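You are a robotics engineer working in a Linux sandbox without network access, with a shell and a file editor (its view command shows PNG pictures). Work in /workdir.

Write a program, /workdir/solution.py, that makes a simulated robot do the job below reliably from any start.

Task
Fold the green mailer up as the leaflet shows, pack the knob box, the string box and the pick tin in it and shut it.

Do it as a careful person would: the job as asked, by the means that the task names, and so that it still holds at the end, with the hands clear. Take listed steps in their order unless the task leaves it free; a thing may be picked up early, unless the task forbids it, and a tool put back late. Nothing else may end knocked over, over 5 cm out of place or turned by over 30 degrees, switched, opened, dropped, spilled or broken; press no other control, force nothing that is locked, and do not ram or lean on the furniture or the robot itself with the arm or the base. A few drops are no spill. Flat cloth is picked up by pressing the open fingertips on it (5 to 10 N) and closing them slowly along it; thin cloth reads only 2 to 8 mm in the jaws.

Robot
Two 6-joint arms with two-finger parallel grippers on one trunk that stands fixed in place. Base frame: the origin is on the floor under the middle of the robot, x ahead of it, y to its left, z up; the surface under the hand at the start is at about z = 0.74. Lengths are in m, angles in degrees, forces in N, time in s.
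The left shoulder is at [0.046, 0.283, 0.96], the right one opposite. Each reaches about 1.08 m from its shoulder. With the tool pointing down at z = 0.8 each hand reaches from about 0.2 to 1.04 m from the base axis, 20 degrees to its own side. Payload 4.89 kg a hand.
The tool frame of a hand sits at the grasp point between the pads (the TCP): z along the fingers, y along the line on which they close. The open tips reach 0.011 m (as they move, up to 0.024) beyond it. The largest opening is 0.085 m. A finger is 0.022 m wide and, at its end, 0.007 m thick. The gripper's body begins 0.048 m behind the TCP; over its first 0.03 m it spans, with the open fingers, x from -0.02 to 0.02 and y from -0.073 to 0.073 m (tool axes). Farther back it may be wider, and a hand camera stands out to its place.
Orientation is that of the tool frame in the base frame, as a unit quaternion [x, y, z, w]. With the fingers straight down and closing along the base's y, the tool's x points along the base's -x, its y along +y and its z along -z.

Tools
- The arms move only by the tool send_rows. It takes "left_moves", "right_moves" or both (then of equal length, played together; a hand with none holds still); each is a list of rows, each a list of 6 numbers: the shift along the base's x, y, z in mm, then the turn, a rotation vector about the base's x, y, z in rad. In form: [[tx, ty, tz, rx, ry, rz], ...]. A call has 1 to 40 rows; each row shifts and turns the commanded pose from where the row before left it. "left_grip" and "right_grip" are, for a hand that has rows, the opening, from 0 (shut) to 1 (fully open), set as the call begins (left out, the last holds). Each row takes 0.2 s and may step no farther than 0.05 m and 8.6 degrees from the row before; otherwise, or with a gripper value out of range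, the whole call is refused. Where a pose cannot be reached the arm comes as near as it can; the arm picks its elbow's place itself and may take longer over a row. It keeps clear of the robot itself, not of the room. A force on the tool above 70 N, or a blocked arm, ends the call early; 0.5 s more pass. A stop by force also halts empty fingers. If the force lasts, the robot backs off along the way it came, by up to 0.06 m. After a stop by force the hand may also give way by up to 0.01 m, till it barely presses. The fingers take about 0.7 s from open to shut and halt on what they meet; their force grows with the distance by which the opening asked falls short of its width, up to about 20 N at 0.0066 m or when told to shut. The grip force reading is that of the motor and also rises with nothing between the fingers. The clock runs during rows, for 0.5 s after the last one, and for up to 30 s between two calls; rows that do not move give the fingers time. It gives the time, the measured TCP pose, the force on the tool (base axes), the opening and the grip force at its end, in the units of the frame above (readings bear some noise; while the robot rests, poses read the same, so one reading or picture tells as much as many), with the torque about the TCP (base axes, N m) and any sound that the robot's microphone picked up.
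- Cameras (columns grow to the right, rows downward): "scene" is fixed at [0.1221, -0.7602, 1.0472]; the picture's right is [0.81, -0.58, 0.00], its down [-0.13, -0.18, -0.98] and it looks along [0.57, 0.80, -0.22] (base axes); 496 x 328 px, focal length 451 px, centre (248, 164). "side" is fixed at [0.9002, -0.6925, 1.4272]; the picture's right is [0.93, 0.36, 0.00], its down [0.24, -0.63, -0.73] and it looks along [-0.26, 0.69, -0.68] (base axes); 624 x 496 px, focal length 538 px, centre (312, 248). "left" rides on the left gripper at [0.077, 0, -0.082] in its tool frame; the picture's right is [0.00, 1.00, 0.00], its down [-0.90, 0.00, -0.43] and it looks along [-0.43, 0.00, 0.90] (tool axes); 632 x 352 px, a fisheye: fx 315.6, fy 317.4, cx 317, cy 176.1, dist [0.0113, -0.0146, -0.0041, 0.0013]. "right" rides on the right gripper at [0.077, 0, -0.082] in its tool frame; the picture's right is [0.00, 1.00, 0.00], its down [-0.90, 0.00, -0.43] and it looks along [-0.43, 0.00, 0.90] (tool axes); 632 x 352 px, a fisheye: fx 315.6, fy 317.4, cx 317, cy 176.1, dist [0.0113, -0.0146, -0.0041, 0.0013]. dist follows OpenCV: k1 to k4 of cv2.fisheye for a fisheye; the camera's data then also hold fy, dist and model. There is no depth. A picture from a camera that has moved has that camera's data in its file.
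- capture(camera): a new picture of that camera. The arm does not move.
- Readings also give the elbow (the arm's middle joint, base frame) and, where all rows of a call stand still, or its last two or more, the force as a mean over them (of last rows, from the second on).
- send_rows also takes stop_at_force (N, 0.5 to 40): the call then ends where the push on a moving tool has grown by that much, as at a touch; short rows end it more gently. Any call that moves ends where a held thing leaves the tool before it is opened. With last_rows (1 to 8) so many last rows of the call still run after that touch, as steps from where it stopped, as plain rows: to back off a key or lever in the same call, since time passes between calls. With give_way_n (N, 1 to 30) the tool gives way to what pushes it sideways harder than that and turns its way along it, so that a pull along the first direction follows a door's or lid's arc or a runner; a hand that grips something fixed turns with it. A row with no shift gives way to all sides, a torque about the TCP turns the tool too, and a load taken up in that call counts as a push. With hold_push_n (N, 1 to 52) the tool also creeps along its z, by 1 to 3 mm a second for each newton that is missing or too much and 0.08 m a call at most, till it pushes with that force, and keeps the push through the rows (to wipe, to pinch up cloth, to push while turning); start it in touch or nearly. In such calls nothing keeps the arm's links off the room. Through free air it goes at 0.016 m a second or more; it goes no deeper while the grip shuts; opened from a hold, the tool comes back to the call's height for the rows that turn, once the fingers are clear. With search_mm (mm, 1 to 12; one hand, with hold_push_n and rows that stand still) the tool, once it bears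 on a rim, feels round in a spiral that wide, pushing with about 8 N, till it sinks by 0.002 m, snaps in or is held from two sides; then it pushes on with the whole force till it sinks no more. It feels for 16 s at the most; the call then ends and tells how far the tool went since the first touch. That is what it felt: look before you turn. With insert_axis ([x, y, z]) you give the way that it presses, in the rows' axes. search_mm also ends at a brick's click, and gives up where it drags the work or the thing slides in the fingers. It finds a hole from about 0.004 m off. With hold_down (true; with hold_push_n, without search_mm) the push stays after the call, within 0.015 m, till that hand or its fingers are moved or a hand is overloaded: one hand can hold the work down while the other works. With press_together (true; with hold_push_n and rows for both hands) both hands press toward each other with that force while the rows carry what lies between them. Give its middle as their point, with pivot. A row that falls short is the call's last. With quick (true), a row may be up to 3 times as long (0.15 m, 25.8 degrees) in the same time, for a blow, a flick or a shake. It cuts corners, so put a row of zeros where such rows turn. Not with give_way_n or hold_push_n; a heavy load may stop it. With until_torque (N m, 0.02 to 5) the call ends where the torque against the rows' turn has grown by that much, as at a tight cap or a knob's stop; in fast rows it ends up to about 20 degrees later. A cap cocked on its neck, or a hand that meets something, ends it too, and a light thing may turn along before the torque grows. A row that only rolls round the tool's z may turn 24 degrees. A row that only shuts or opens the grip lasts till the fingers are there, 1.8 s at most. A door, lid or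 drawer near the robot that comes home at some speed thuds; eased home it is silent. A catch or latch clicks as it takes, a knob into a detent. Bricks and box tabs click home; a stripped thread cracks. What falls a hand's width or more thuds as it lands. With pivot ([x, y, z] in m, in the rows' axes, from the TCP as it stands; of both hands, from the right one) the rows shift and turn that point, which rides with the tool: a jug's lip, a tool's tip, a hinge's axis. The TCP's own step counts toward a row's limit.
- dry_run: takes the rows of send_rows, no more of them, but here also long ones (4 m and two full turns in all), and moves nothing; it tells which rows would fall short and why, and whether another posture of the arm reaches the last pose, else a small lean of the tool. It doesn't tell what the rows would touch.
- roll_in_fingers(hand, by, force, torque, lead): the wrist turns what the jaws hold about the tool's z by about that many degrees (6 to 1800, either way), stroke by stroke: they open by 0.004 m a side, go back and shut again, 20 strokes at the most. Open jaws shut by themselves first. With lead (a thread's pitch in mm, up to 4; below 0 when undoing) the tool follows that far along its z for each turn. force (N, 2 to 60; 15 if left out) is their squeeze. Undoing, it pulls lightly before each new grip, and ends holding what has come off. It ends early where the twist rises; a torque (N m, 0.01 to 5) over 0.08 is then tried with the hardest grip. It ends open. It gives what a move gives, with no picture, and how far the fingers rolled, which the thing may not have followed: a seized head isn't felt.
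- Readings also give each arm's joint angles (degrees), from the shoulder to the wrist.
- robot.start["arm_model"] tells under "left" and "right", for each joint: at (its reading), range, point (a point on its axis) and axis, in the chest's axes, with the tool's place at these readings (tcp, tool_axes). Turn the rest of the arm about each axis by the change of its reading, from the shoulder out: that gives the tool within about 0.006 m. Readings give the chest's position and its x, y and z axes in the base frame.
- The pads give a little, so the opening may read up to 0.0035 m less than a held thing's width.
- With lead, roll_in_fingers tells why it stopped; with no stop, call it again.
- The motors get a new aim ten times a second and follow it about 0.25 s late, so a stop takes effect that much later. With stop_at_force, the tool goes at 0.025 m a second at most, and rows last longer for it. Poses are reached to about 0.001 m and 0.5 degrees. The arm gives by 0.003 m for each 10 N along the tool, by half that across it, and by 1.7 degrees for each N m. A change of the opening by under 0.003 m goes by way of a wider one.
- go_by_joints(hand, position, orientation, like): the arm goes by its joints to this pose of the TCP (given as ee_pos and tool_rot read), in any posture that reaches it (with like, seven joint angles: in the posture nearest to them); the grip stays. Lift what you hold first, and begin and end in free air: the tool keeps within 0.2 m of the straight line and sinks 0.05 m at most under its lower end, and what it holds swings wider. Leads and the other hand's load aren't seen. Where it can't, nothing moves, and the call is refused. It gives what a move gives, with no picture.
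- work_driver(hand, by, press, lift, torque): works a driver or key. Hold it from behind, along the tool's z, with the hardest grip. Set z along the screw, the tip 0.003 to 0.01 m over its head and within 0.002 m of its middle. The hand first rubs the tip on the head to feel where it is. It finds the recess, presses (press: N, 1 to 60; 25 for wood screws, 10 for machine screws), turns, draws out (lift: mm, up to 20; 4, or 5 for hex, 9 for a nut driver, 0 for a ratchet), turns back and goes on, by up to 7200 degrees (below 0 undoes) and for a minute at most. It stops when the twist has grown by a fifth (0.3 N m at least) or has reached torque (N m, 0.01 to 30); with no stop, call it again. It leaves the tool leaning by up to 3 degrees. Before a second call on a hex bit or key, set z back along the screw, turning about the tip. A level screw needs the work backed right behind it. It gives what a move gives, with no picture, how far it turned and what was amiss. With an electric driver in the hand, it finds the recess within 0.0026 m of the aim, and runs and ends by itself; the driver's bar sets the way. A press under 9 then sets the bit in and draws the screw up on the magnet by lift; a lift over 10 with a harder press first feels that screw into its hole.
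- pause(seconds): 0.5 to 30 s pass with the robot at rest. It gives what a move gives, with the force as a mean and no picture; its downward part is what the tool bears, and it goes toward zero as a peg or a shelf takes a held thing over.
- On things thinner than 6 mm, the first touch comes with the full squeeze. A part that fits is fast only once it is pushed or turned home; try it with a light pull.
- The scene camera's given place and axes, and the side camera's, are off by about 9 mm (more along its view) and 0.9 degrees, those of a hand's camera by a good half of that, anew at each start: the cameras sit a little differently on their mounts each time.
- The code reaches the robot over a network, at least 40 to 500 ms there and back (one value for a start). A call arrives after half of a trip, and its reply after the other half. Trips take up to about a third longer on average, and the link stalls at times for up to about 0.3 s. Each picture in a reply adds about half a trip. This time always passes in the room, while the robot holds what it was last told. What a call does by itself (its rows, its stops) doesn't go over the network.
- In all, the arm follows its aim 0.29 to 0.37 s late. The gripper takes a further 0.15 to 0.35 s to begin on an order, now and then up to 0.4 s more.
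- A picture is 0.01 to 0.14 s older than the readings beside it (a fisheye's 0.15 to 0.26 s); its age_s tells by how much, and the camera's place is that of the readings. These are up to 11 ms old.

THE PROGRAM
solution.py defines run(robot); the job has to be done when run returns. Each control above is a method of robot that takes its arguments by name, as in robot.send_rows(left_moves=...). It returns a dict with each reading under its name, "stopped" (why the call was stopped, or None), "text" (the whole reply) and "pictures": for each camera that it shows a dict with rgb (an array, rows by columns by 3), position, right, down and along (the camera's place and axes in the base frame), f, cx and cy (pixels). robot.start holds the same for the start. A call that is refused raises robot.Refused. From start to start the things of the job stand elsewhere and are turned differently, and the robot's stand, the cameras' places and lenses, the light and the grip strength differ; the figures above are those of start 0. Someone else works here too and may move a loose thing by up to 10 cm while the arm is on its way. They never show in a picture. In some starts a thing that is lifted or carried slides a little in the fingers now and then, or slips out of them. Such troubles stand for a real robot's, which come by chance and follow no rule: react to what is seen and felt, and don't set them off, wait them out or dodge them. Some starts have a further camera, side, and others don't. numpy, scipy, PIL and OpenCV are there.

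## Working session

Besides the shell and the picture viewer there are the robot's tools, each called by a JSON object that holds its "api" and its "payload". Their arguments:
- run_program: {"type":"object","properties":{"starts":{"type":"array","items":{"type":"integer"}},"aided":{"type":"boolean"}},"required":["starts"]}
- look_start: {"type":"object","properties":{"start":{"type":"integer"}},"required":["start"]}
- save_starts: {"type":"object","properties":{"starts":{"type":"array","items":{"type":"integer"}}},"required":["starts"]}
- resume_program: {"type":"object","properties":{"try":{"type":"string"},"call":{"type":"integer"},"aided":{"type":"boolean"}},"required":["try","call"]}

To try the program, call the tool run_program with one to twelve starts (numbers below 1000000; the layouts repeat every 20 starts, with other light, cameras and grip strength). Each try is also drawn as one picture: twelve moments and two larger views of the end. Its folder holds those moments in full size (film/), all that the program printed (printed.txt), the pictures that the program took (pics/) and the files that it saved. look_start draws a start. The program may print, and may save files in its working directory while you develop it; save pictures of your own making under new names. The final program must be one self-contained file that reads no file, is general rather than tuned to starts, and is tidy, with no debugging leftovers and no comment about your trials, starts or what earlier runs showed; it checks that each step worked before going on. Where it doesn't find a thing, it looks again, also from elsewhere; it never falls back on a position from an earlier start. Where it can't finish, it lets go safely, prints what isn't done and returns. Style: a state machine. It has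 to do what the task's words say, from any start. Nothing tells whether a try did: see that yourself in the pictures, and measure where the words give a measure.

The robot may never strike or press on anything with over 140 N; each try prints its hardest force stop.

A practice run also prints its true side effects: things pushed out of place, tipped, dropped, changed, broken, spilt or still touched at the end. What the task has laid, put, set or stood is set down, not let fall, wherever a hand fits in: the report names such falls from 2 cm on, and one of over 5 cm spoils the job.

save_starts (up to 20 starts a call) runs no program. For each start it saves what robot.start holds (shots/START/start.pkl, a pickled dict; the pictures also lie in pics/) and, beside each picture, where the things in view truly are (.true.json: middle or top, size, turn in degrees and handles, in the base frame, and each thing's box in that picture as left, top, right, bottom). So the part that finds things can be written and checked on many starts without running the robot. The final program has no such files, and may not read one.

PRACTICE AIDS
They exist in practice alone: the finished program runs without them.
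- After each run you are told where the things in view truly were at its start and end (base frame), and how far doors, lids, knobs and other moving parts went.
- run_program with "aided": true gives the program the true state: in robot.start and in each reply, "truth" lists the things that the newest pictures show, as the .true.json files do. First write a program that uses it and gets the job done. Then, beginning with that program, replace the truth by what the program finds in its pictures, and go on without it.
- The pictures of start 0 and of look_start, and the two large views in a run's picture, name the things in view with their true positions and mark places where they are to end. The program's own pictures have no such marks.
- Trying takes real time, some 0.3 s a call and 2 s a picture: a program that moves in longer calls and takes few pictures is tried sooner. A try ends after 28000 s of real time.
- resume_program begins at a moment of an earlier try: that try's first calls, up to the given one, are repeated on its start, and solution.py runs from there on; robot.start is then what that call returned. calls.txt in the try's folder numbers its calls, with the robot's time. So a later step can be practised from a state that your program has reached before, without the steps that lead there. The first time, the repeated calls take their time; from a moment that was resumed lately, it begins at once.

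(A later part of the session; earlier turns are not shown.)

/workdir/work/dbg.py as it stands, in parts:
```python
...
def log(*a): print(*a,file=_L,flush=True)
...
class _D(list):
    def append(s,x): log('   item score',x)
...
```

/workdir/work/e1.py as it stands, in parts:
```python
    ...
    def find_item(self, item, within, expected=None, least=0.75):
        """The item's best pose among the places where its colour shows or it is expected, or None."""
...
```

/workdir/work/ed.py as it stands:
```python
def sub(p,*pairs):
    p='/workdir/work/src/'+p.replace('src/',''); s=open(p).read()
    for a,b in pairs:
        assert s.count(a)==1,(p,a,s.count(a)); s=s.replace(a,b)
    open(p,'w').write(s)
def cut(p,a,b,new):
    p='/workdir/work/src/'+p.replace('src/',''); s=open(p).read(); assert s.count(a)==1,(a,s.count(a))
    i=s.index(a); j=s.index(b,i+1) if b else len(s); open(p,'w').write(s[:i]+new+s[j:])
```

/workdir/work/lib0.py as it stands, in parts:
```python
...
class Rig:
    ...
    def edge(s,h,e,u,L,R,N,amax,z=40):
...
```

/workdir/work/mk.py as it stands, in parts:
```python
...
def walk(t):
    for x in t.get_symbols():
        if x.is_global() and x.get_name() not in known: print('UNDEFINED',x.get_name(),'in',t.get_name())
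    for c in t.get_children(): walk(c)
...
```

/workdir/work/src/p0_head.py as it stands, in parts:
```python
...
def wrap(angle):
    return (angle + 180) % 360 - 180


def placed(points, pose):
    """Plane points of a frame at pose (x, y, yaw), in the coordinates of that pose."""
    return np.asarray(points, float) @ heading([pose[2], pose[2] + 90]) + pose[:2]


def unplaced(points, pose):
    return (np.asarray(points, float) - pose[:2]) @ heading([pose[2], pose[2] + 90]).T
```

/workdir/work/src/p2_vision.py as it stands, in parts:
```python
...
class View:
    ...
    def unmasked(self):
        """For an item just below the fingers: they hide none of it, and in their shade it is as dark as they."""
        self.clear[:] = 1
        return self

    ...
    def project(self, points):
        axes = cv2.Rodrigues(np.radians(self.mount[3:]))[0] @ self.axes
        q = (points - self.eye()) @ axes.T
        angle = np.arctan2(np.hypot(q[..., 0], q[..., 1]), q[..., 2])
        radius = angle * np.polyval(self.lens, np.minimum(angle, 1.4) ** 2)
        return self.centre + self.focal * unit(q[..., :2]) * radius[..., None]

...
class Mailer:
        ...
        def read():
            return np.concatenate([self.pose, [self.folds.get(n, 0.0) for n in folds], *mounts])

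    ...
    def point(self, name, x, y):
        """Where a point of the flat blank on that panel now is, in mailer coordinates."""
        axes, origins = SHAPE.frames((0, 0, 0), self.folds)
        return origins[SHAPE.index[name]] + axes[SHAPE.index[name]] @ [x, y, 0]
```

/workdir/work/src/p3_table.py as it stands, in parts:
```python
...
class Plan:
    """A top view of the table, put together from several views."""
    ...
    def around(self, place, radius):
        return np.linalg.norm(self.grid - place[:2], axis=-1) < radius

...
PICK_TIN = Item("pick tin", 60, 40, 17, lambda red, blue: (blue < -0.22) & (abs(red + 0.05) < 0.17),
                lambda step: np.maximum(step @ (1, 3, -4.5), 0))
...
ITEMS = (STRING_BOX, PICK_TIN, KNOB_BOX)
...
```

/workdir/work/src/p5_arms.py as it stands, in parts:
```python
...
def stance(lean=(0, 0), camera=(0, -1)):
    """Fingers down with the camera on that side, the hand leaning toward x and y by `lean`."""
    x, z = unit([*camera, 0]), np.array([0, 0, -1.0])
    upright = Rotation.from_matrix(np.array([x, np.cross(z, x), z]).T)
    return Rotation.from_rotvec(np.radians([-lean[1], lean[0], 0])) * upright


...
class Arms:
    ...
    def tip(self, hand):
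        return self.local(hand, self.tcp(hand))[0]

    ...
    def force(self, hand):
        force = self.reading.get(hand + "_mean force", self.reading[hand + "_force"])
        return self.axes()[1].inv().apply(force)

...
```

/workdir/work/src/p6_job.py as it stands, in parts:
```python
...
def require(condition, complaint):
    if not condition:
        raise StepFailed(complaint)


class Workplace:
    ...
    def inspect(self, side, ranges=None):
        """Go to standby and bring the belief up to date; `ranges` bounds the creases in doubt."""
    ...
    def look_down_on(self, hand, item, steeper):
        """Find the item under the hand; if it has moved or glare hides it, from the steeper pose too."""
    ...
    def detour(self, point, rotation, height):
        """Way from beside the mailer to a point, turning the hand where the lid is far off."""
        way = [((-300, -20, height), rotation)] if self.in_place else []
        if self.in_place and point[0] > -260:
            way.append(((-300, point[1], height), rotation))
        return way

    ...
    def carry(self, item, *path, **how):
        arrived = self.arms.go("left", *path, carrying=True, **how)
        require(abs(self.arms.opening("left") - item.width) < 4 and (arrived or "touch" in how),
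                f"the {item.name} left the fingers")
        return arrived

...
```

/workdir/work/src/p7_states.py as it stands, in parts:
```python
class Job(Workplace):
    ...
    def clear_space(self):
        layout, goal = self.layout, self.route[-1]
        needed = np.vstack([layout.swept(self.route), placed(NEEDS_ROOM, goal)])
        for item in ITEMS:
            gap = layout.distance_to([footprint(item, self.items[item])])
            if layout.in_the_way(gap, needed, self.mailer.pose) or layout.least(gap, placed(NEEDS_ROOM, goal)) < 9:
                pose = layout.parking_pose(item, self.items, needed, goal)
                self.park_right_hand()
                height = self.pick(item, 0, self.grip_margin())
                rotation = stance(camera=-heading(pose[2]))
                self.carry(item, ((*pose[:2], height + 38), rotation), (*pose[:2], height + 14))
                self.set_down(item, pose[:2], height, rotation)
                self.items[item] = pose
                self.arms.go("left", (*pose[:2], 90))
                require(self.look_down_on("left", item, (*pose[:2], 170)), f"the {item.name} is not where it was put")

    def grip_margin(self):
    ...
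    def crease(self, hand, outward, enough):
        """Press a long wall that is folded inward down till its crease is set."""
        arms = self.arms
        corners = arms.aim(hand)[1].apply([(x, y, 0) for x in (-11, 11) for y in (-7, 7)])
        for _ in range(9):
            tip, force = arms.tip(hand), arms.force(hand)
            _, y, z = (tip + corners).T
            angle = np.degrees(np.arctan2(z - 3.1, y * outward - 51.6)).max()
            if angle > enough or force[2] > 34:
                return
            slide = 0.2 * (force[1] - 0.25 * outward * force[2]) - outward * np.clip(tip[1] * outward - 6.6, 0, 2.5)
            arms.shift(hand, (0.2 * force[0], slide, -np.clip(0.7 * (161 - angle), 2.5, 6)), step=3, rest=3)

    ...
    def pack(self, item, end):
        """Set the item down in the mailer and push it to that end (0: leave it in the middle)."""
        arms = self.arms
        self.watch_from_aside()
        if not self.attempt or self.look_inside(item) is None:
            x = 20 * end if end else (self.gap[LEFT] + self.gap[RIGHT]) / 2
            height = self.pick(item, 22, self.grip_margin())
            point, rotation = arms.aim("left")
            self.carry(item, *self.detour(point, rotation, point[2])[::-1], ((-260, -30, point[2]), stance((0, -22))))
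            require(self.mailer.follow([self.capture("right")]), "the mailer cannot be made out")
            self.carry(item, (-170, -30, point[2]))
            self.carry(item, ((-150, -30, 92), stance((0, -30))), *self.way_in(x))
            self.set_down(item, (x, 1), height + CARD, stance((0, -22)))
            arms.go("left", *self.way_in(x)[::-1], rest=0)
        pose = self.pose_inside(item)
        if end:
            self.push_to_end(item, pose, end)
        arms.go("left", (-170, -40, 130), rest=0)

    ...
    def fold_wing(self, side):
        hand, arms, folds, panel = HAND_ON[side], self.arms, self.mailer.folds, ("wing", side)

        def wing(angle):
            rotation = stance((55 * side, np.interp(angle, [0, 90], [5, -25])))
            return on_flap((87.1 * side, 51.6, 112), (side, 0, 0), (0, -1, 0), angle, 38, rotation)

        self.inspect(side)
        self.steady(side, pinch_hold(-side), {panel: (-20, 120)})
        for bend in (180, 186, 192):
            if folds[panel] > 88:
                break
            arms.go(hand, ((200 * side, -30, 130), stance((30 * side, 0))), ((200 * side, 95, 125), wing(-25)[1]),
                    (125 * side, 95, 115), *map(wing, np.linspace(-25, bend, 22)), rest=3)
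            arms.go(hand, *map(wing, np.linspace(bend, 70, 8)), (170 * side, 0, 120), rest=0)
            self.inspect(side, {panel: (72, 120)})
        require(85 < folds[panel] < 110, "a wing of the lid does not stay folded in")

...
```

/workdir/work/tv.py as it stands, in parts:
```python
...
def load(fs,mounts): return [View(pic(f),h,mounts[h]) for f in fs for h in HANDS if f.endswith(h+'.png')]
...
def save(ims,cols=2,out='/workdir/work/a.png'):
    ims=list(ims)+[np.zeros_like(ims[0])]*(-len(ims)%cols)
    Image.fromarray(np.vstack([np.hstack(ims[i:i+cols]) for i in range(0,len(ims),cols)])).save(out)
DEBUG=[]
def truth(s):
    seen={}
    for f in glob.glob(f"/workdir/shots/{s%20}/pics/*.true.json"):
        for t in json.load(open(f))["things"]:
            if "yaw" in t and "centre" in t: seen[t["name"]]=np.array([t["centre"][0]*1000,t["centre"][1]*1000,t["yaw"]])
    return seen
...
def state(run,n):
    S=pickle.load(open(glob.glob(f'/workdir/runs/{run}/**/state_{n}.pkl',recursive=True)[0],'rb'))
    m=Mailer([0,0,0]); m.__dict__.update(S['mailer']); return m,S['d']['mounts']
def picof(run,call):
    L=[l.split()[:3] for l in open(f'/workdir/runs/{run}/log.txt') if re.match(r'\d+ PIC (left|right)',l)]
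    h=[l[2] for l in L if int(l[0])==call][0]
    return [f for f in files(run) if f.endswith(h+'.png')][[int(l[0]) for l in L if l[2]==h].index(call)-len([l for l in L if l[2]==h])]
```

```bash
cd /workdir/work; cat > t6.py <<'E'
from tv import *
from multiprocessing import Pool
def S_(run,n): return pickle.load(open(glob.glob(f'/workdir/runs/{run}/**/state_{n}.pkl',recursive=True)[0],'rb'))
jobs=[]
for d in sorted(glob.glob('/workdir/runs/04[13489]_*')):
    run=d.split('/')[-1]; L=open(d+'/log.txt').read().split('\n'); st=''; T=dict(truth(int(run[-3:]))); fr=np.zeros(3)
    for i,l in enumerate(L):
        if l.startswith('=='):
            st=l; n=l.split()[1]; its=[k for k in range(3) if 'pack the '+ITEMS[k].name in l]
            if n=='11' and 'make room' in l: jobs.append(('survey',run,n,[3,4,6,7,9,10],[0,1,2],dict(T)))
            if 'pack' in l or 'fold' in l or 'measure' in l: fr=S_(run,n)['mailer']['pose']
        for m in re.finditer(r'(knob box|string box|pick tin)\[([^\]]*)\]',l):
            v=np.array(m[2].split(),float); T[m[1]]=np.r_[placed(v[:2],fr),v[3]+fr[2]] if 'search_item' not in L[i-1] else v[[0,1,3]]
        if 'PIC' not in l or int(st.split()[-1])>1: continue
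        c=int(l.split()[0])
        if 'turn the mailer' in st and 'views_from' in L[i-1]: jobs.append(('check',run,n,[c,c+1],[0,1,2],dict(T)))
        if its and '/pick L' in L[i-1]: jobs.append(('close',run,n,[c],its,dict(T)))
        if its and 'look_inside L' in L[i-1]: jobs.append(('inside',run,n,[c],[0,1,2],dict(T)))
def f(j):
    kind,run,n,cs,its,T=j; M,mo=state(run,n); S=S_(run,n); V=load([picof(run,c) for c in cs],mo); r=[]
    if kind in('close','inside'): V[0].unmasked()
    P=Plan(V)
    for k in its:
        it=ITEMS[k]; t=T[it.name]; b=S['items'][it.name]; there=True
        if kind=='survey':
            inw=unplaced(P.grid,S['layout'][0]); p=P.find_item(it,(inw.min(-1)>0)&(inw[...,0]<700))
        elif kind=='check': p=P.find_item(it,P.around(b,120),b,1.15)
        elif kind=='close': p=P.find_item(it,P.around(b,40),b,.9)
        else: p=P.find_item(it,P.around(M.pose,90)); there=np.linalg.norm((t-M.pose)[:2])<90
        r.append((kind,run,cs[0],k,DEBUG[-1],there,None if p is None else (round(np.linalg.norm((p-t)[:2])),round(wrap(2*(p-t)[2])/2))))
    return r
cv2.setNumThreads(1)
with Pool(8) as p: R=sum(p.map(f,jobs),[])
for kind in('survey','check','close','inside'):
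    Q=[r for r in R if r[0]==kind]; print(kind,len(Q),'score pct',np.percentile([r[4] for r in Q if r[5] and r[6]],[0,2,10,50])*100,'absent max',max([r[4] for r in Q if not r[5]],default=0))
    print('  missed',len([r for r in Q if r[5] and not r[6]]),[r[1:5] for r in Q if r[5] and not r[6] and kind!='check' and '8_start202' not in r[1]])
    print('  off',[r[1:] for r in Q if r[6] and (r[6][0]>(12 if kind in('survey','check') else 8) or abs(r[6][1])>10)])
E
time python t6.py | cut -c1-1200
```

```text
survey 66 score pct [115.  119.  124.5 131. ] absent max 0
  missed 0 []
  off []
check 702 score pct [115. 115. 120. 135.] absent max 0
  missed 245 []
  off []
close 171 score pct [ 94.  112.8 124.7 141. ] absent max 0
  missed 23 [('043_start108', 476, 2, 0.0), ('043_start112', 447, 2, 0.86), ('043_start112', 449, 2, 0.52), ('043_start113', 355, 0, 0.7), ('043_start113', 357, 0, 0.0), ('044_start217', 440, 1, 0.0), ('048_start510', 383, 2, 0.0), ('049_start202', 383, 0, 0.46), ('049_start512', 360, 0, 0.0), ('049_start512', 376, 0, 0.0), ('049_start602', 351, 0, 0.75), ('049_start614', 352, 1, 0.89), ('049_start616', 354, 1, 0.79)]
  off [('049_start616', 352, 1, 0.94, True, (15, 1))]
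inside 777 score pct [ 82. 107. 117. 131.] absent max 0.0
  missed 0 []
  off [('041_start109', 459, 2, 1.4, np.True_, (9, 0)), ('043_start100', 434, 1, 1.32, np.True_, (30, 7)), ('043_start100', 444, 1, 1.45, np.True_, (27, 0)), ('043_start100', 462, 1, 1.08, np.True_, (28, 2)), ('043_start100', 462, 2, 1.34, np.True_, (12, 0)), ('043_start102', 445, 1, 1.22, np.True_, (28, 3)), ('043_start102', 456, 1, 1.17, np.True_, (24, -2)), ('043_start102', 475, 1, 0.82, np.True_, (24, -3)), ('043_start102', 475, 2, 1.23, np.True_, (14, 0)), ('043_start105', 391, 1, 1.37, np.True_, (31, 5)), ('043_start105', 402, 1, 1.42, np.True_, (28, 1)), ('043_start105', 413, 1, 1.43, np.True_, (28, 0)), ('043_start105', 431, 1, 1.07, np.True_, (29, 7)), ('043_start105', 431, 2, 1.28, np.True_, (15, 0)), ('043_start106', 433, 1, 1.37, np.True_, (31, 4)), ('043_start106', 443, 0, 1.31, np.True_, (27, -2)), ('043_start106', 443, 1, 1.46, np.True_, (27, 1)), ('043_start106', 459, 0, 1.27, np.True_, (27, 0)), ('043_start106', 459, 1, 1.45, np.True_, (27, 0)), ('043_start107', 418, 1, 1.4, np.True_, (30, 3)), ('043_start107', 428, 1, 1.45, np.True_, (27, 0)), ('043_start107', 447, 1, 1.06, np.True_, (26, 0)), ('043_start107', 447, 2, 1.07, np.True_, (18, 90)), ('043_start108', 44
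real	3m9.266s
user	5m54.111s
sys	0m17.852s
```

```bash
cd /workdir/work; cat > t4.py <<'E'
from tv import *
ims=[]
def S_(run,n): return pickle.load(open(glob.glob(f'/workdir/runs/{run}/**/state_{n}.pkl',recursive=True)[0],'rb'))
for run,c in (('049_start614',352),('049_start616',352)):
    n=[l.split()[1] for l in open(f'/workdir/runs/{run}/log.txt') if l.startswith('==') and int(l.split()[1])<c][-1]
    M,mo=state(run,n); v=load([picof(run,c)],mo)[0]; im=v.rgb.clip(0,255).astype(np.uint8).copy(); b=S_(run,n)['items']['pick tin']
    for col in ((255,0,255),(0,0,255)):
        P=Plan([v]); p=P.find_item(PICK_TIN,P.around(b,40),b,0.1); v.unmasked(); print(p,b,DEBUG[-1])
        q=placed(np.array([(-30,-20),(30,-20),(30,20),(-30,20)]),p); cv2.polylines(im,[np.int32(v.project(np.c_[q,[17]*4]))],True,col,1)
    ims.append(im)
save(ims)
E
python t4.py; awk '/^==.*pack the pick/{on=1} on' ../runs/049_start614/log.txt | cut -c1-170 | sed -n 5,12p;  awk '/^==.*pack the knob/{on=1} on' ../runs/049_start614/log.txt | grep -B4 FAIL | cut -c1-190
```

```text
[613.5  29.5 107. ] [621.5  91.2 114. ] 0.88
[613.5  29.5 109. ] [621.5  91.2 114. ] 0.89
[378.9 285.3   6. ] [436.1 256.8   4. ] 0.89
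[378.2 285.3   5. ] [436.1 256.8   4. ] 0.94
333 pack1543/watch_from_aside  R[269.8 -59.6 140.1] F[ 0.3 -0.4  0.3] w0.4
334 pack1546/pick L[-299.9  147.7   48.5] F[-0.2  0.4 -0.4] w56.1 
335 PIC left
   item score (0.79, 0.86)
336 pack1546/pick/settle L[-300.2  149.    28.9] F[-0.1  0.3 -0.3] w56.1 
337 pack1546/pick/settle L[-299.5  148.5    6.3] F[ 0.1  0.5 -0. ] w56.1 
338 pack1546/pick/set_grip L[-299.5  148.5    6.3] F[0.1 0.  0.1] w0.0 
!! FAIL the pick tin was missed
381 pack1546/pick/settle L[-408.3   -7.4   32. ] F[-0.1  0.1 -0.1] w59.9 
382 pack1546/pick/settle L[-409.    -6.3    9.5] F[0.2 0.2 0.2] w59.9 
383 pack1546/pick/set_grip L[-408.9   -6.3    9.7] F[-0.   0.   0.2] w43.9 
384 pack1546/pick/carry L[-408.2   -7.5   47.7] F[-0.4 -0.3 -0.2] w0.0  stopped in row 4 (left hand): the held thing left the tool; the commanded pose is now the measured one
!! FAIL the knob box left the fingers
--
399 pack1546/pick/settle L[-408.9  -11.2   33.4] F[ 0.1 -0.1 -0. ] w60.0 
400 pack1546/pick/settle L[-409.1   -9.6    9.5] F[ 0.2  0.1 -0.3] w60.0 
401 pack1546/pick/set_grip L[-409.1   -9.7    9.6] F[ 0.1 -0.1  0.1] w43.9 
402 pack1546/pick/carry L[-409.2   -9.6   47.8] F[ 0.  -0.   0.2] w0.0  stopped in row 4 (left hand): the held thing left the tool; the commanded pose is now the measured one
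!! FAIL the knob box left the fingers
```

View /workdir/work/a.png

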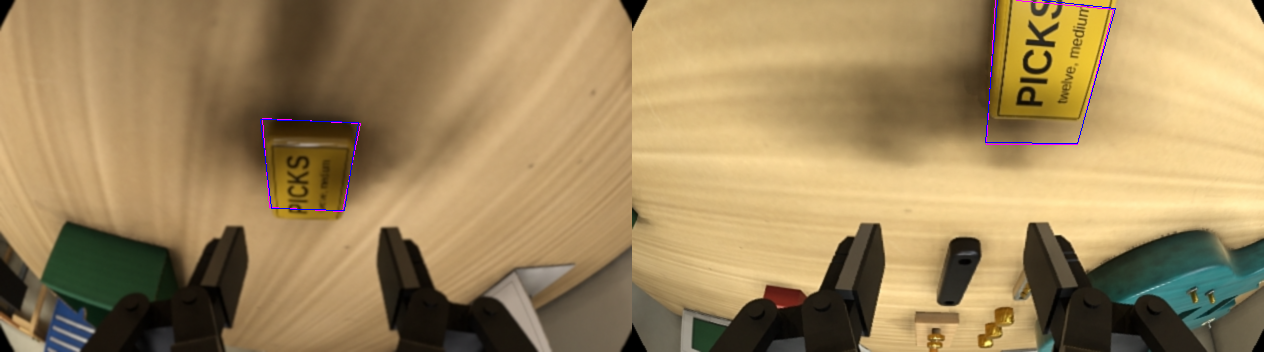

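```bash
cd /workdir/work; python mk.py --final; cp -r src bak/src_050; awk 'length>115{print FILENAME": "FNR": "length}' ../solution.py; python -m pyflakes ../solution.py 2>&1 | head; python - <<'E'
import ast,re,collections
s=open('/workdir/solution.py').read(); t=ast.parse(s)
names=[n.name for n in ast.walk(t) if isinstance(n,(ast.FunctionDef,ast.ClassDef))]+[x.id for n in t.body if isinstance(n,ast.Assign) for x in ast.walk(n.targets[0]) if isinstance(x,ast.Name)]
print('unused',[n for n in names if len(re.findall(r'\b'+n+r'\b',s))<2])
for f in ast.walk(t):
    if isinstance(f,ast.FunctionDef):
        st={x.id for x in ast.walk(f) if isinstance(x,ast.Name) and isinstance(x.ctx,ast.Store)}|{a.arg for a in f.args.args}; ld={x.id for x in ast.walk(f) if isinstance(x,ast.Name) and isinstance(x.ctx,ast.Load)}
        if st-ld-{'_'}: print(f.name,st-ld-{'_'})
print([l.strip() for l in s.split('\n') if '#' in l and '# ---' not in l]); print('truth' in s, 'open(' in s, len(s.split('\n')))
E
sed -n 1,92p src/p1_model.py
```

```text
../solution.py: 1188: 118
../solution.py: 1310: 116
../solution.py: 1556: 118
python3.13: No module named pyflakes
unused ['run']
['TABLE_DEPTH = 700  # As far in as things may lie; the leaflets stand behind that.', "# `colour` tells an item's pixels by their tint; `contrast` rates a step in log RGB from around it onto it.", '# Places for two fingertips. On these small panels the table hardly resists a turn.', 'ahead = placed(end, (0, 0, self.frame()[2])) @ heading(-12)  # The wrist cannot turn right round.', 'if folds["back"] < 45:  # The lid\'s weight would tip the mailer over while no hand is on it.', 'for _ in range(7 if rolled_in else 1):  # Lift the tab over the floor, then draw it down into its slot.', "square = stance((0, -22), heading(-90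 - 11 * end))  # Sets the finger's sloping back along the item.", 'if down and self.holds:  # The tuck flap has pushed the front wall out on its way down.']
False False 1718


# ---------------------------------------------------------------- the mailer's shape

CARD = 3.0
Panel = namedtuple("Panel", "name parent hinge outward outline")


def _panels():
    def across(half):
        return half + [(-x, y) for x, y in reversed(half)]

    notch = [(11.2 * np.cos(a), -112.2 + 11.2 * np.sin(a)) for a in np.radians([0, 25, 50, 75])]
    panels = [
        Panel("floor", None, None, None, across([(98.3, -51.6), (98.3, 51.6)])),
        Panel("front", "floor", (0, -51.6), (0, -1),
              across(notch[::-1] + [(95, -112.2), (95, -51.6)])),
        Panel("back", "floor", (0, 51.6), (0, 1), across([(95, 51.6), (95, 112.5)])),
        Panel("lid", "back", (0, 112.5), (0, 1), across([(87.1, 112.5), (87.1, 212.3)])),
        Panel("tuck", "lid", (0, 212.3), (0, 1),
              across([(82.3, 212.3), (82.3, 247), (79.7, 256.5), (73, 264), (63, 267)])),
    ]
    ear = [(95, 53.7), (142, 56), (142, 94.4), (117, 109), (95, 110)]
    wing = [(87.1, 115.5), (102, 119.4), (119, 131.3), (139, 157.2), (139, 187.3), (87.1, 206.2)]
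    for s in (1, -1):
        for name, parent, outline in (
            ("front ear", "front", [(x, -y) for x, y in reversed(ear)]),
            ("back ear", "back", ear),
            ("wing", "lid", wing),
            ("outer", "floor", [(98.3, -52.5), (159.6, -52.5), (159.6, 52.5), (98.3, 52.5)]),
            ("top", ("outer", s), [(159.6, -48.6), (166.2, -48.6), (166.2, 48.6), (159.6, 48.6)]),
            ("inner", ("top", s), [(166.2, -48.6), (225.6, -45.6), (225.6, 45.6), (166.2, 48.6)]),
        ):
            panels.append(Panel((name, s), parent, (s * outline[0][0], 0), (s, 0),
                                [(s * x, y) for x, y in outline][::s]))
    return panels


class Shape:
    """The blank as hinged panels, with points spaced along every panel's edges."""

    CELL, REACH = 0.5, 300

    def __init__(self):
        self.panels = _panels()
        self.index = {p.name: i for i, p in enumerate(self.panels)}
        self.chart = np.full((int(2 * self.REACH / self.CELL),) * 2, 255, np.uint8)
        points, normals, owners = [], [], []
        for i, panel in enumerate(self.panels):
            corners = np.array(panel.outline, float)
            cv2.fillPoly(self.chart, [np.rint((corners + self.REACH) / self.CELL).astype(np.int32)], i)
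            for a, b in zip(corners, np.roll(corners, -1, 0)):
                n = max(1, int(np.linalg.norm(b - a) / 6))
                points += [a + (b - a) * (k + 1) / (n + 1) for k in range(n)]
                normals += [unit([b[1] - a[1], a[0] - b[0]])] * n
                owners += [i] * n
        self.points, self.normals, self.owner = map(np.array, (points, normals, owners))
        self.cut = self.panel_at(self.points + self.normals) == 255

    def panel_at(self, points):
        cell = np.clip(np.rint((points + self.REACH) / self.CELL), 0, len(self.chart) - 1).astype(int)
        return self.chart[cell[..., 1], cell[..., 0]]

    def borne_by(self, names):
        """Indices of the named panels and of all that hang on them."""
        names = set(names)
        for panel in self.panels:
            if panel.parent in names:
                names.add(panel.name)
        return [self.index[name] for name in names]

    def frames(self, pose, folds):
        """Axes and origin of each panel's middle plane in table coordinates."""
        axes = [Rotation.from_euler("z", pose[2], degrees=True).as_matrix()]
        origins = [np.array([pose[0], pose[1], CARD / 2])]
        for panel in self.panels[1:]:
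            k, (ox, oy) = self.index[panel.parent], panel.outward
            turn = cv2.Rodrigues(np.radians(folds.get(panel.name, 0.0)) * np.array([oy, -ox, 0.0]))[0]
            hinge = np.array([*panel.hinge, 0.0])
            origins.append(origins[k] + axes[k] @ (hinge - turn @ hinge))
            axes.append(axes[k] @ turn)
        return np.array(axes), np.array(origins)

    def hits(self, frames, eye, targets):
        """For each panel and target: the part of the way from the eye at which the ray meets it."""
        axes, origins = frames
        start = np.einsum("pij,pi->pj", axes, eye - origins)[:, None]
        way = (targets - eye) @ axes
        part = -start[..., 2] / np.where(abs(way[..., 2]) < 1e-9, 1e-9, way[..., 2])
        met = self.panel_at(start[..., :2] + part[..., None] * way[..., :2])
        return np.where((met == np.arange(len(axes))[:, None]) & (part > 0), part, np.inf)
```

```bash
cd /workdir/work; cat > e1.py <<'E'
from ed import *
sub('p7_states.py',
('''                require(self.look_down_on("left", item, (*pose[:2], 170)), f"the {item.name} is not where it was put")''','''                require(self.look_down_on("left", item, (*pose[:2], 170)),
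                        f"the {item.name} is not where it was put")'''),
('''            slide = 0.2 * (force[1] - 0.25 * outward * force[2]) - outward * np.clip(tip[1] * outward - 6.6, 0, 2.5)
''','''            inward = np.clip(tip[1] * outward - 6.6, 0, 2.5)
            slide = 0.2 * (force[1] - 0.25 * outward * force[2]) - outward * inward
'''),
('''            self.carry(item, *self.detour(point, rotation, point[2])[::-1], ((-260, -30, point[2]), stance((0, -22))))''','''            self.carry(item, *self.detour(point, rotation, point[2])[::-1],
                       ((-260, -30, point[2]), stance((0, -22))))'''),
('''            self.inspect(side, {panel: (72, 120)})''','''            self.inspect(side, {panel: (72, 120)})  # At less it would be edge-on, and look like the lid's edge.'''))
E
python e1.py; python mk.py --final; rm -r bak/src_050; cp -r src bak/src_050
```

```text
(no output)
```

{"api": "run_program", "payload": {"starts": [1000,1004,1005,1006,1007,1008,1010,1013,1015,1018,1019,1012]}}

```text
start 1000: the program ran to its end; ended at 1099 s after 491 calls; force stops 0; side effects: none; picture: runs/050_start1000/film.png
truly, at the start (base frame, m): green mailer middle [0.695, -0.131, 0.741], turned 134.0 degrees; knob box middle [0.563, 0.144, 0.751], turned 85.0 degrees; green mailer inside top [0.692, -0.134, 0.743], turned 134.0 degrees; string box middle [0.674, 0.119, 0.749], turned 151.0 degrees; pick tin middle [0.766, 0.03, 0.748], turned 64.0 degrees; green mailer left back ear middle [0.718, -0.271, 0.741], turned to 0.0 degrees (shut 90.0, open 0.0); green mailer back wall middle [0.636, -0.188, 0.741], turned to -0.0 degrees (shut 90.0, open 0.0); green mailer left lid wing middle [0.654, -0.322, 0.741], turned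 to 0.0 degrees (shut 90.0, open 0.0); green mailer lid middle [0.578, -0.244, 0.741], turned to -0.0 degrees (shut 90.0, open 0.0); green mailer left outer wall middle [0.784, -0.224, 0.741], turned to -0.0 degrees (shut 90.0, open 0.0); green mailer left wall top middle [0.808, -0.248, 0.741], turned to -0.0 degrees (shut 90.0, open 0.0); green mailer left inner wall middle [0.831, -0.272, 0.741], turned to -0.0 degrees (shut 90.0, open 0.0); green mailer tuck flap middle [0.523, -0.297, 0.741], turned to -0.0 degrees (shut 90.0, open 0.0); green mailer left front ear middle [0.834, -0.16, 0.741], turned to -0.0 degrees (shut 90.0, open 0.0); green mailer right back ear middle [0.555, -0.102, 0.741], turned to 0.0 degrees (shut 90.0, open 0.0); green mailer front wall middle [0.754, -0.074, 0.741], turned to 0.0 degrees (shut 90.0, open 0.0)
truly, at the end (base frame, m): green mailer middle [0.493, -0.202, 0.741], turned -87.0 degrees; knob box middle [0.498, -0.197, 0.754], turned -177.0 degrees; green mailer inside top [0.497, -0.202, 0.743], turned -87.0 degrees; string box middle [0.497, -0.247, 0.752], turned -180.0 degrees; pick tin middle [0.498, -0.155, 0.751], turned 3.0 degrees; green mailer left wall top middle [0.489, -0.107, 0.803], turned to 86.6 degrees (shut 90.0, open 0.0); green mailer right wall top middle [0.498, -0.298, 0.802], turned to 93.2 degrees (shut 90.0, open 0.0); green mailer left front ear middle [0.459, -0.109, 0.771], turned to 89.4 degrees (shut 90.0, open 0.0); green mailer right front ear middle [0.468, -0.299, 0.771], turned to 89.4 degrees (shut 90.0, open 0.0); green mailer left outer wall middle [0.489, -0.104, 0.772], turned to 89.6 degrees (shut 90.0, open 0.0); green mailer right outer wall middle [0.498, -0.301, 0.772],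 turned to 89.6 degrees (shut 90.0, open 0.0); green mailer left inner wall middle [0.489, -0.111, 0.773], turned to 92.7 degrees (shut 90.0, open 0.0); green mailer left lid wing middle [0.49, -0.116, 0.778], turned to 91.8 degrees (shut 90.0, open 0.0); green mailer right inner wall middle [0.497, -0.294, 0.772], turned to 86.2 degrees (shut 90.0, open 0.0); green mailer right lid wing middle [0.498, -0.288, 0.778], turned to 93.7 degrees (shut 90.0, open 0.0); green mailer left back ear middle [0.517, -0.106, 0.77], turned to 89.5 degrees (shut 90.0, open 0.0)
truly, parts that move: green mailer left back ear turns from 90 (shut) to 0 (open) degrees: 0 at the start, -68.2 to 167.1 on the way, 89.5 at the end; green mailer back wall turns from 90 (shut) to 0 (open) degrees: -0 at the start, -0.1 to 159.7 on the way, 91.3 at the end; green mailer left lid wing turns from 90 (shut) to 0 (open) degrees: 0 at the start, 0 to 170.9 on the way, 91.8 at the end; green mailer lid turns from 90 (shut) to 0 (open) degrees: -0 at the start, -15.2 to 91.4 on the way, 91.2 at the end; green mailer left outer wall turns from 90 (shut) to 0 (open) degrees: -0 at the start, -0.2 to 90.4 on the way, 89.6 at the end; green mailer left wall top turns from 90 (shut) to 0 (open) degrees: -0 at the start, -0.2 to 99.2 on the way, 86.6 at the end; green mailer left inner wall turns from 90 (shut) to 0 (open) degrees: -0 at the start, -0 to 110.4 on the way, 92.7 at the end; green mailer tuck flap turns from 90 (shut) to 0 (open) degrees: -0 at the start, -0 to 118 on the way, 88.3 at the end
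The mailer is folded, packed and shut.

start 1004: the program ran to its end; ended at 1083 s after 495 calls; force stops 0; side effects: none; picture: runs/050_start1004/film.png
truly, at the start (base frame, m): green mailer middle [0.61, -0.15, 0.741], turned 58.0 degrees; knob box middle [0.558, 0.242, 0.751], turned 15.0 degrees; green mailer inside top [0.606, -0.148, 0.743], turned 58.0 degrees; string box middle [0.712, 0.243, 0.749], turned -102.0 degrees; pick tin middle [0.753, 0.131, 0.748], turned 79.0 degrees; green mailer left front ear middle [0.616, -0.293, 0.741], turned to -0.0 degrees (shut 90.0, open 0.0); green mailer left outer wall middle [0.542, -0.26, 0.741], turned to -0.0 degrees (shut 90.0, open 0.0); green mailer front wall middle [0.679, -0.193, 0.741], turned to 0.0 degrees (shut 90.0, open 0.0); green mailer left wall top middle [0.524, -0.289, 0.741], turned to -0.0 degrees (shut 90.0, open 0.0); green mailer left inner wall middle [0.507, -0.317, 0.741], turned to -0.0 degrees (shut 90.0, open 0.0); green mailer left back ear middle [0.479, -0.208, 0.741], turned to 0.0 degrees (shut 90.0, open 0.0); tailpiece middle [0.66, 0.32, 0.746], turned -93.0 degrees; saddle bridge middle [0.66, 0.383, 0.747], turned -87.0 degrees; green mailer back wall middle [0.54, -0.107, 0.741], turned to -0.0 degrees (shut 90.0, open 0.0); thumbwheel middle [0.79, 0.31, 0.765], turned -90.0 degrees; green mailer right front ear middle [0.74, -0.093, 0.741], turned to -0.0 degrees (shut 90.0, open 0.0)
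truly, at the end (base frame, m): green mailer middle [0.495, -0.122, 0.741], turned -84.0 degrees; knob box middle [0.501, -0.116, 0.754], turned 5.0 degrees; green mailer inside top [0.499, -0.121, 0.743], turned -84.0 degrees; string box middle [0.505, -0.166, 0.752], turned 4.0 degrees; pick tin middle [0.497, -0.075, 0.751], turned -175.0 degrees; green mailer right wall top middle [0.504, -0.216, 0.803], turned to 86.3 degrees (shut 90.0, open 0.0); green mailer left wall top middle [0.486, -0.027, 0.803], turned to 89.3 degrees (shut 90.0, open 0.0); green mailer right front ear middle [0.475, -0.219, 0.771], turned to 89.4 degrees (shut 90.0, open 0.0); green mailer right outer wall middle [0.505, -0.22, 0.772], turned to 89.6 degrees (shut 90.0, open 0.0); green mailer left front ear middle [0.457, -0.03, 0.771], turned to 89.4 degrees (shut 90.0, open 0.0); green mailer left outer wall middle [0.486, -0.024, 0.772], turned to 89.5 degrees (shut 90.0, open 0.0); green mailer right lid wing middle [0.504, -0.207, 0.779], turned to 92.2 degrees (shut 90.0, open 0.0); green mailer right inner wall middle [0.504, -0.213, 0.773], turned to 93.0 degrees (shut 90.0, open 0.0); green mailer left lid wing middle [0.488, -0.036, 0.779], turned to 92.3 degrees (shut 90.0, open 0.0); green mailer left inner wall middle [0.486, -0.031, 0.773], turned to 90.0 degrees (shut 90.0, open 0.0); green mailer right back ear middle [0.533, -0.214, 0.77], turned to 89.5 degrees (shut 90.0, open 0.0)
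truly, parts that move: green mailer left front ear turns from 90 (shut) to 0 (open) degrees: -0 at the start, -67.3 to 170.8 on the way, 89.4 at the end; green mailer left outer wall turns from 90 (shut) to 0 (open) degrees: -0 at the start, -0.2 to 90.4 on the way, 89.5 at the end; green mailer front wall turns from 90 (shut) to 0 (open) degrees: 0 at the start, -0.3 to 157.9 on the way, 89.1 at the end; green mailer left wall top turns from 90 (shut) to 0 (open) degrees: -0 at the start, -0.2 to 99 on the way, 89.3 at the end; green mailer left inner wall turns from 90 (shut) to 0 (open) degrees: -0 at the start, -0 to 98.9 on the way, 90 at the end; green mailer left back ear turns from 90 (shut) to 0 (open) degrees: 0 at the start, -60.3 to 165.6 on the way, 89.5 at the end; green mailer back wall turns from 90 (shut) to 0 (open) degrees: -0 at the start, -0.1 to 157.6 on the way, 91.2 at the end; green mailer right front ear turns from 90 (shut) to 0 (open) degrees: -0 at the start, -67.3 to 169.2 on the way, 89.4 at the end
The mailer is folded, packed and shut.

start 1005: the program ran to its end; ended at 1136 s after 537 calls; force stops 0; side effects: none; picture: runs/050_start1005/film.png
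truly, at the start (base frame, m): green mailer middle [0.509, -0.044, 0.741], turned -144.0 degrees; knob box middle [0.568, 0.183, 0.751], turned -51.0 degrees; green mailer inside top [0.512, -0.047, 0.743], turned -144.0 degrees; string box middle [0.419, 0.13, 0.749], turned -63.0 degrees; pick tin middle [0.777, 0.044, 0.748], turned 73.0 degrees; tailpiece middle [0.56, 0.27, 0.746], turned -93.0 degrees; saddle bridge middle [0.56, 0.333, 0.747], turned -87.0 degrees; thumbwheel middle [0.69, 0.26, 0.765], turned -90.0 degrees; dome knob middle [0.66, 0.333, 0.749], turned -90.0 degrees; thumbwheel middle [0.73, 0.26, 0.765], turned -90.0 degrees; dome knob middle [0.718, 0.333, 0.749], turned -90.0 degrees; green mailer left front ear middle [0.556, 0.091, 0.741], turned to -0.0 degrees (shut 90.0, open 0.0); thumbwheel block middle [0.73, 0.26, 0.754], turned -90.0 degrees; switch tip middle [0.77, 0.26, 0.763], turned -90.0 degrees; green mailer right lid wing middle [0.517, -0.239, 0.741], turned to 0.0 degrees (shut 90.0, open 0.0); green mailer right back ear middle [0.462, -0.178, 0.741], turned to 0.0 degrees (shut 90.0, open 0.0)
truly, at the end (base frame, m): green mailer middle [0.48, -0.117, 0.741], turned -88.0 degrees; knob box middle [0.487, -0.11, 0.754], turned 2.0 degrees; green mailer inside top [0.484, -0.116, 0.743], turned -88.0 degrees; string box middle [0.487, -0.161, 0.752], turned 0.0 degrees; pick tin middle [0.487, -0.068, 0.751], turned 2.0 degrees; green mailer right wall top middle [0.483, -0.212, 0.803], turned to 88.9 degrees (shut 90.0, open 0.0); green mailer left wall top middle [0.477, -0.021, 0.803], turned to 88.9 degrees (shut 90.0, open 0.0); green mailer right front ear middle [0.453, -0.213, 0.771], turned to 89.4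 degrees (shut 90.0, open 0.0); green mailer right outer wall middle [0.483, -0.215, 0.772], turned to 89.5 degrees (shut 90.0, open 0.0); green mailer right inner wall middle [0.483, -0.208, 0.773], turned to 90.4 degrees (shut 90.0, open 0.0); green mailer right lid wing middle [0.484, -0.202, 0.778], turned to 92.7 degrees (shut 90.0, open 0.0); green mailer left front ear middle [0.448, -0.022, 0.771], turned to 89.4 degrees (shut 90.0, open 0.0); green mailer left outer wall middle [0.477, -0.018, 0.772], turned to 89.5 degrees (shut 90.0, open 0.0); green mailer left lid wing middle [0.479, -0.03, 0.778], turned to 90.4 degrees (shut 90.0, open 0.0); green mailer left inner wall middle [0.477, -0.025, 0.773], turned to 90.4 degrees (shut 90.0, open 0.0); green mailer right back ear middle [0.511, -0.211, 0.77], turned to 89.5 degrees (shut 90.0, open 0.0)
truly, parts that move: green mailer left front ear turns from 90 (shut) to 0 (open) degrees: -0 at the start, -67 to 168.5 on the way, 89.4 at the end; green mailer right lid wing turns from 90 (shut) to 0 (open) degrees: 0 at the start, -0.2 to 165 on the way, 92.7 at the end; green mailer right back ear turns from 90 (shut) to 0 (open) degrees: 0 at the start, -58.5 to 167.1 on the way, 89.5 at the end; green mailer lid turns from 90 (shut) to 0 (open) degrees: -0 at the start, -10.4 to 91.4 on the way, 91.3 at the end; green mailer back wall turns from 90 (shut) to 0 (open) degrees: -0 at the start, -0 to 157.2 on the way, 91.3 at the end; green mailer tuck flap turns from 90 (shut) to 0 (open) degrees: -0 at the start, -0 to 115.7 on the way, 88.3 at the end; green mailer right outer wall turns from 90 (shut) to 0 (open) degrees: -0 at the start, -0.2 to 90.5 on the way, 89.5 at the end; green mailer front wall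 turns from 90 (shut) to 0 (open) degrees: 0 at the start, -0.1 to 157.8 on the way, 88.8 at the end
Could not pack the string box: the string box left the fingers.
The mailer is folded, packed and shut.

start 1006: the program ran to its end; ended at 1098 s after 523 calls; force stops 0; side effects: none; picture: runs/050_start1006/film.png
truly, at the start (base frame, m): green mailer middle [0.66, -0.083, 0.741], turned 71.0 degrees; knob box middle [0.459, 0.193, 0.751], turned -141.0 degrees; green mailer inside top [0.656, -0.082, 0.743], turned 71.0 degrees; string box middle [0.489, 0.293, 0.749], turned -105.0 degrees; pick tin middle [0.725, 0.19, 0.748], turned -100.0 degrees; green mailer back wall middle [0.582, -0.056, 0.741], turned to -0.0 degrees (shut 90.0, open 0.0); green mailer left back ear middle [0.546, -0.168, 0.741], turned to 0.0 degrees (shut 90.0, open 0.0); green mailer left outer wall middle [0.618, -0.205, 0.741], turned to -0.0 degrees (shut 90.0, open 0.0); green mailer left wall top middle [0.608, -0.237, 0.741], turned to -0.0 degrees (shut 90.0, open 0.0); green mailer front wall middle [0.737, -0.109, 0.741], turned to 0.0 degrees (shut 90.0, open 0.0); green mailer left front ear middle [0.698, -0.22, 0.741], turned to -0.0 degrees (shut 90.0, open 0.0); green mailer lid middle [0.506, -0.03, 0.741], turned to -0.0 degrees (shut 90.0, open 0.0); green mailer left lid wing middle [0.471, -0.134, 0.741], turned to 0.0 degrees (shut 90.0, open 0.0); green mailer left inner wall middle [0.597, -0.268, 0.741], turned to -0.0 degrees (shut 90.0, open 0.0); green mailer right back ear middle [0.622, 0.054, 0.741], turned to 0.0 degrees (shut 90.0, open 0.0); green mailer right outer wall middle [0.702, 0.039, 0.741], turned to -0.0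 degrees (shut 90.0, open 0.0)
truly, at the end (base frame, m): green mailer middle [0.475, -0.064, 0.741], turned -85.0 degrees; knob box middle [0.484, -0.058, 0.754], turned -176.0 degrees; green mailer inside top [0.479, -0.064, 0.743], turned -85.0 degrees; string box middle [0.485, -0.105, 0.752], turned -179.0 degrees; pick tin middle [0.475, -0.017, 0.751], turned 4.0 degrees; green mailer right wall top middle [0.484, -0.159, 0.803], turned to 86.9 degrees (shut 90.0, open 0.0); green mailer left wall top middle [0.466, 0.031, 0.803], turned to 86.4 degrees (shut 90.0, open 0.0); green mailer right front ear middle [0.453, -0.162, 0.772], turned to 89.4 degrees (shut 90.0, open 0.0); green mailer left front ear middle [0.435, 0.027, 0.772], turned to 89.6 degrees (shut 90.0, open 0.0); green mailer right outer wall middle [0.484, -0.162, 0.772], turned to 89.5 degrees (shut 90.0, open 0.0); green mailer left outer wall middle [0.466, 0.034, 0.772], turned to 89.5 degrees (shut 90.0, open 0.0); green mailer right lid wing middle [0.484, -0.15, 0.779], turned to 92.0 degrees (shut 90.0, open 0.0); green mailer left lid wing middle [0.467, 0.022, 0.779], turned to 90.0 degrees (shut 90.0, open 0.0); green mailer right inner wall middle [0.483, -0.155, 0.773], turned to 92.4 degrees (shut 90.0, open 0.0); green mailer left inner wall middle [0.466, 0.027, 0.773], turned to 92.9 degrees (shut 90.0, open 0.0); green mailer left back ear middle [0.494, 0.033, 0.77], turned to 89.5 degrees (shut 90.0, open 0.0)
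truly, parts that move: green mailer back wall turns from 90 (shut) to 0 (open) degrees: -0 at the start, -0.1 to 157.7 on the way, 91.3 at the end; green mailer left back ear turns from 90 (shut) to 0 (open) degrees: 0 at the start, -60.4 to 168.4 on the way, 89.5 at the end; green mailer left outer wall turns from 90 (shut) to 0 (open) degrees: -0 at the start, -0.2 to 90.4 on the way, 89.5 at the end; green mailer left wall top turns from 90 (shut) to 0 (open) degrees: -0 at the start, -0.3 to 98.1 on the way, 86.4 at the end; green mailer front wall turns from 90 (shut) to 0 (open) degrees: 0 at the start, -0.1 to 158.3 on the way, 85.4 at the end; green mailer left front ear turns from 90 (shut) to 0 (open) degrees: -0 at the start, -68.5 to 168.5 on the way, 89.6 at the end; green mailer lid turns from 90 (shut) to 0 (open) degrees: -0 at the start, -11.6 to 90.4 on the way, 90.1 at the end; green mailer left lid wing turns from 90 (shut) to 0 (open) degrees: 0 at the start, -0.1 to 167.8 on the way, 90 at the end
The mailer is folded, packed and shut.

start 1007: the program ran to its end; ended at 1115 s after 528 calls; force stops 1, the hardest at 72 N; side effects: none; picture: runs/050_start1007/film.png
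truly, at the start (base frame, m): green mailer middle [0.525, -0.118, 0.741], turned 179.0 degrees; knob box middle [0.771, 0.133, 0.751], turned 107.0 degrees; green mailer inside top [0.524, -0.122, 0.743], turned 179.0 degrees; string box middle [0.52, 0.144, 0.749], turned -153.0 degrees; pick tin middle [0.62, 0.142, 0.748], turned 7.0 degrees; tailpiece middle [0.61, 0.27, 0.746], turned -93.0 degrees; saddle bridge middle [0.61, 0.333, 0.747], turned -87.0 degrees; thumbwheel middle [0.74, 0.26, 0.765], turned -90.0 degrees; dome knob middle [0.71, 0.333, 0.749], turned -90.0 degrees; thumbwheel middle [0.78, 0.26, 0.765], turned -90.0 degrees; leaflet middle [0.9, -0.209, 0.888], turned -92.0 degrees; green mailer left lid wing middle [0.63, -0.283, 0.741], turned to 0.0 degrees (shut 90.0, open 0.0); thumbwheel block middle [0.78, 0.26, 0.754], turned -90.0 degrees; dome knob middle [0.768, 0.333, 0.749], turned -90.0 degrees; switch tip middle [0.82, 0.26, 0.763], turned -90.0 degrees; green mailer left back ear middle [0.64, -0.201, 0.741], turned to 0.0 degrees (shut 90.0, open 0.0)
truly, at the end (base frame, m): green mailer middle [0.477, -0.107, 0.741], turned -85.0 degrees; knob box middle [0.484, -0.103, 0.754], turned -173.0 degrees; green mailer inside top [0.481, -0.107, 0.743], turned -85.0 degrees; string box middle [0.49, -0.151, 0.752], turned -178.0 degrees; pick tin middle [0.479, -0.061, 0.751], turned 7.0 degrees; green mailer right wall top middle [0.486, -0.202, 0.803], turned to 90.3 degrees (shut 90.0, open 0.0); green mailer left wall top middle [0.468, -0.012, 0.803], turned to 86.7 degrees (shut 90.0, open 0.0); green mailer right front ear middle [0.457, -0.204, 0.771], turned to 89.4 degrees (shut 90.0, open 0.0); green mailer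 right outer wall middle [0.487, -0.205, 0.772], turned to 89.5 degrees (shut 90.0, open 0.0); green mailer left front ear middle [0.439, -0.015, 0.771], turned to 89.4 degrees (shut 90.0, open 0.0); green mailer left outer wall middle [0.468, -0.009, 0.772], turned to 89.5 degrees (shut 90.0, open 0.0); green mailer right inner wall middle [0.486, -0.198, 0.773], turned to 89.1 degrees (shut 90.0, open 0.0); green mailer right lid wing middle [0.486, -0.192, 0.778], turned to 94.6 degrees (shut 90.0, open 0.0); green mailer left inner wall middle [0.469, -0.016, 0.773], turned to 92.7 degrees (shut 90.0, open 0.0); green mailer left lid wing middle [0.47, -0.021, 0.778], turned to 91.0 degrees (shut 90.0, open 0.0); green mailer right back ear middle [0.514, -0.199, 0.77], turned to 89.5 degrees (shut 90.0, open 0.0)
truly, parts that move: green mailer left lid wing turns from 90 (shut) to 0 (open) degrees: 0 at the start, 0 to 163.2 on the way, 91 at the end; green mailer left back ear turns from 90 (shut) to 0 (open) degrees: 0 at the start, -55.9 to 168.9 on the way, 89.5 at the end; green mailer right lid wing turns from 90 (shut) to 0 (open) degrees: 0 at the start, -0.2 to 166.9 on the way, 94.6 at the end; green mailer right back ear turns from 90 (shut) to 0 (open) degrees: 0 at the start, -55.9 to 167.1 on the way, 89.5 at the end; green mailer lid turns from 90 (shut) to 0 (open) degrees: -0 at the start, -9.2 to 91.4 on the way, 91.3 at the end; green mailer tuck flap turns from 90 (shut) to 0 (open) degrees: -0 at the start, -0 to 117.9 on the way, 88.3 at the end; green mailer back wall turns from 90 (shut) to 0 (open) degrees: -0 at the start, -0.1 to 156.5 on the way, 91.2 at the end; green mailer right front ear turns from 90 (shut) to 0 (open) degrees: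 -0 at the start, -68.1 to 170.6 on the way, 89.4 at the end
Could not lock the left side wall: a move was stopped (stopped in row 10 (left hand): the force on the tool passed its limit at 72 N (the readings are from after the stop); the commanded pose is now the measured one).
The mailer is folded, packed and shut.

start 1008: the program ran to its end; ended at 1011 s after 503 calls; force stops 0; side effects: none; picture: runs/050_start1008/film.png
truly, at the start (base frame, m): green mailer middle [0.444, -0.223, 0.741], turned -126.0 degrees; knob box middle [0.736, 0.028, 0.751], turned -93.0 degrees; green mailer inside top [0.447, -0.225, 0.743], turned -126.0 degrees; string box middle [0.592, 0.126, 0.749], turned 99.0 degrees; pick tin middle [0.459, 0.042, 0.748], turned 109.0 degrees; green mailer tuck flap middle [0.638, -0.362, 0.741], turned to -0.0 degrees (shut 90.0, open 0.0); tailpiece middle [0.56, 0.22, 0.746], turned -93.0 degrees; green mailer lid middle [0.576, -0.317, 0.741], turned to -0.0 degrees (shut 90.0, open 0.0); saddle bridge middle [0.56, 0.283, 0.747], turned -87.0 degrees; green mailer right lid wing middle [0.512, -0.406, 0.741], turned to 0.0 degrees (shut 90.0, open 0.0); thumbwheel middle [0.69, 0.21, 0.765], turned -90.0 degrees; green mailer left lid wing middle [0.64, -0.228, 0.741], turned to 0.0 degrees (shut 90.0, open 0.0); dome knob middle [0.66, 0.283, 0.749], turned -90.0 degrees; thumbwheel middle [0.73, 0.21, 0.765], turned -90.0 degrees; green mailer back wall middle [0.511, -0.271, 0.741], turned to -0.0 degrees (shut 90.0, open 0.0); thumbwheel block middle [0.73, 0.21, 0.754], turned -90.0 degrees
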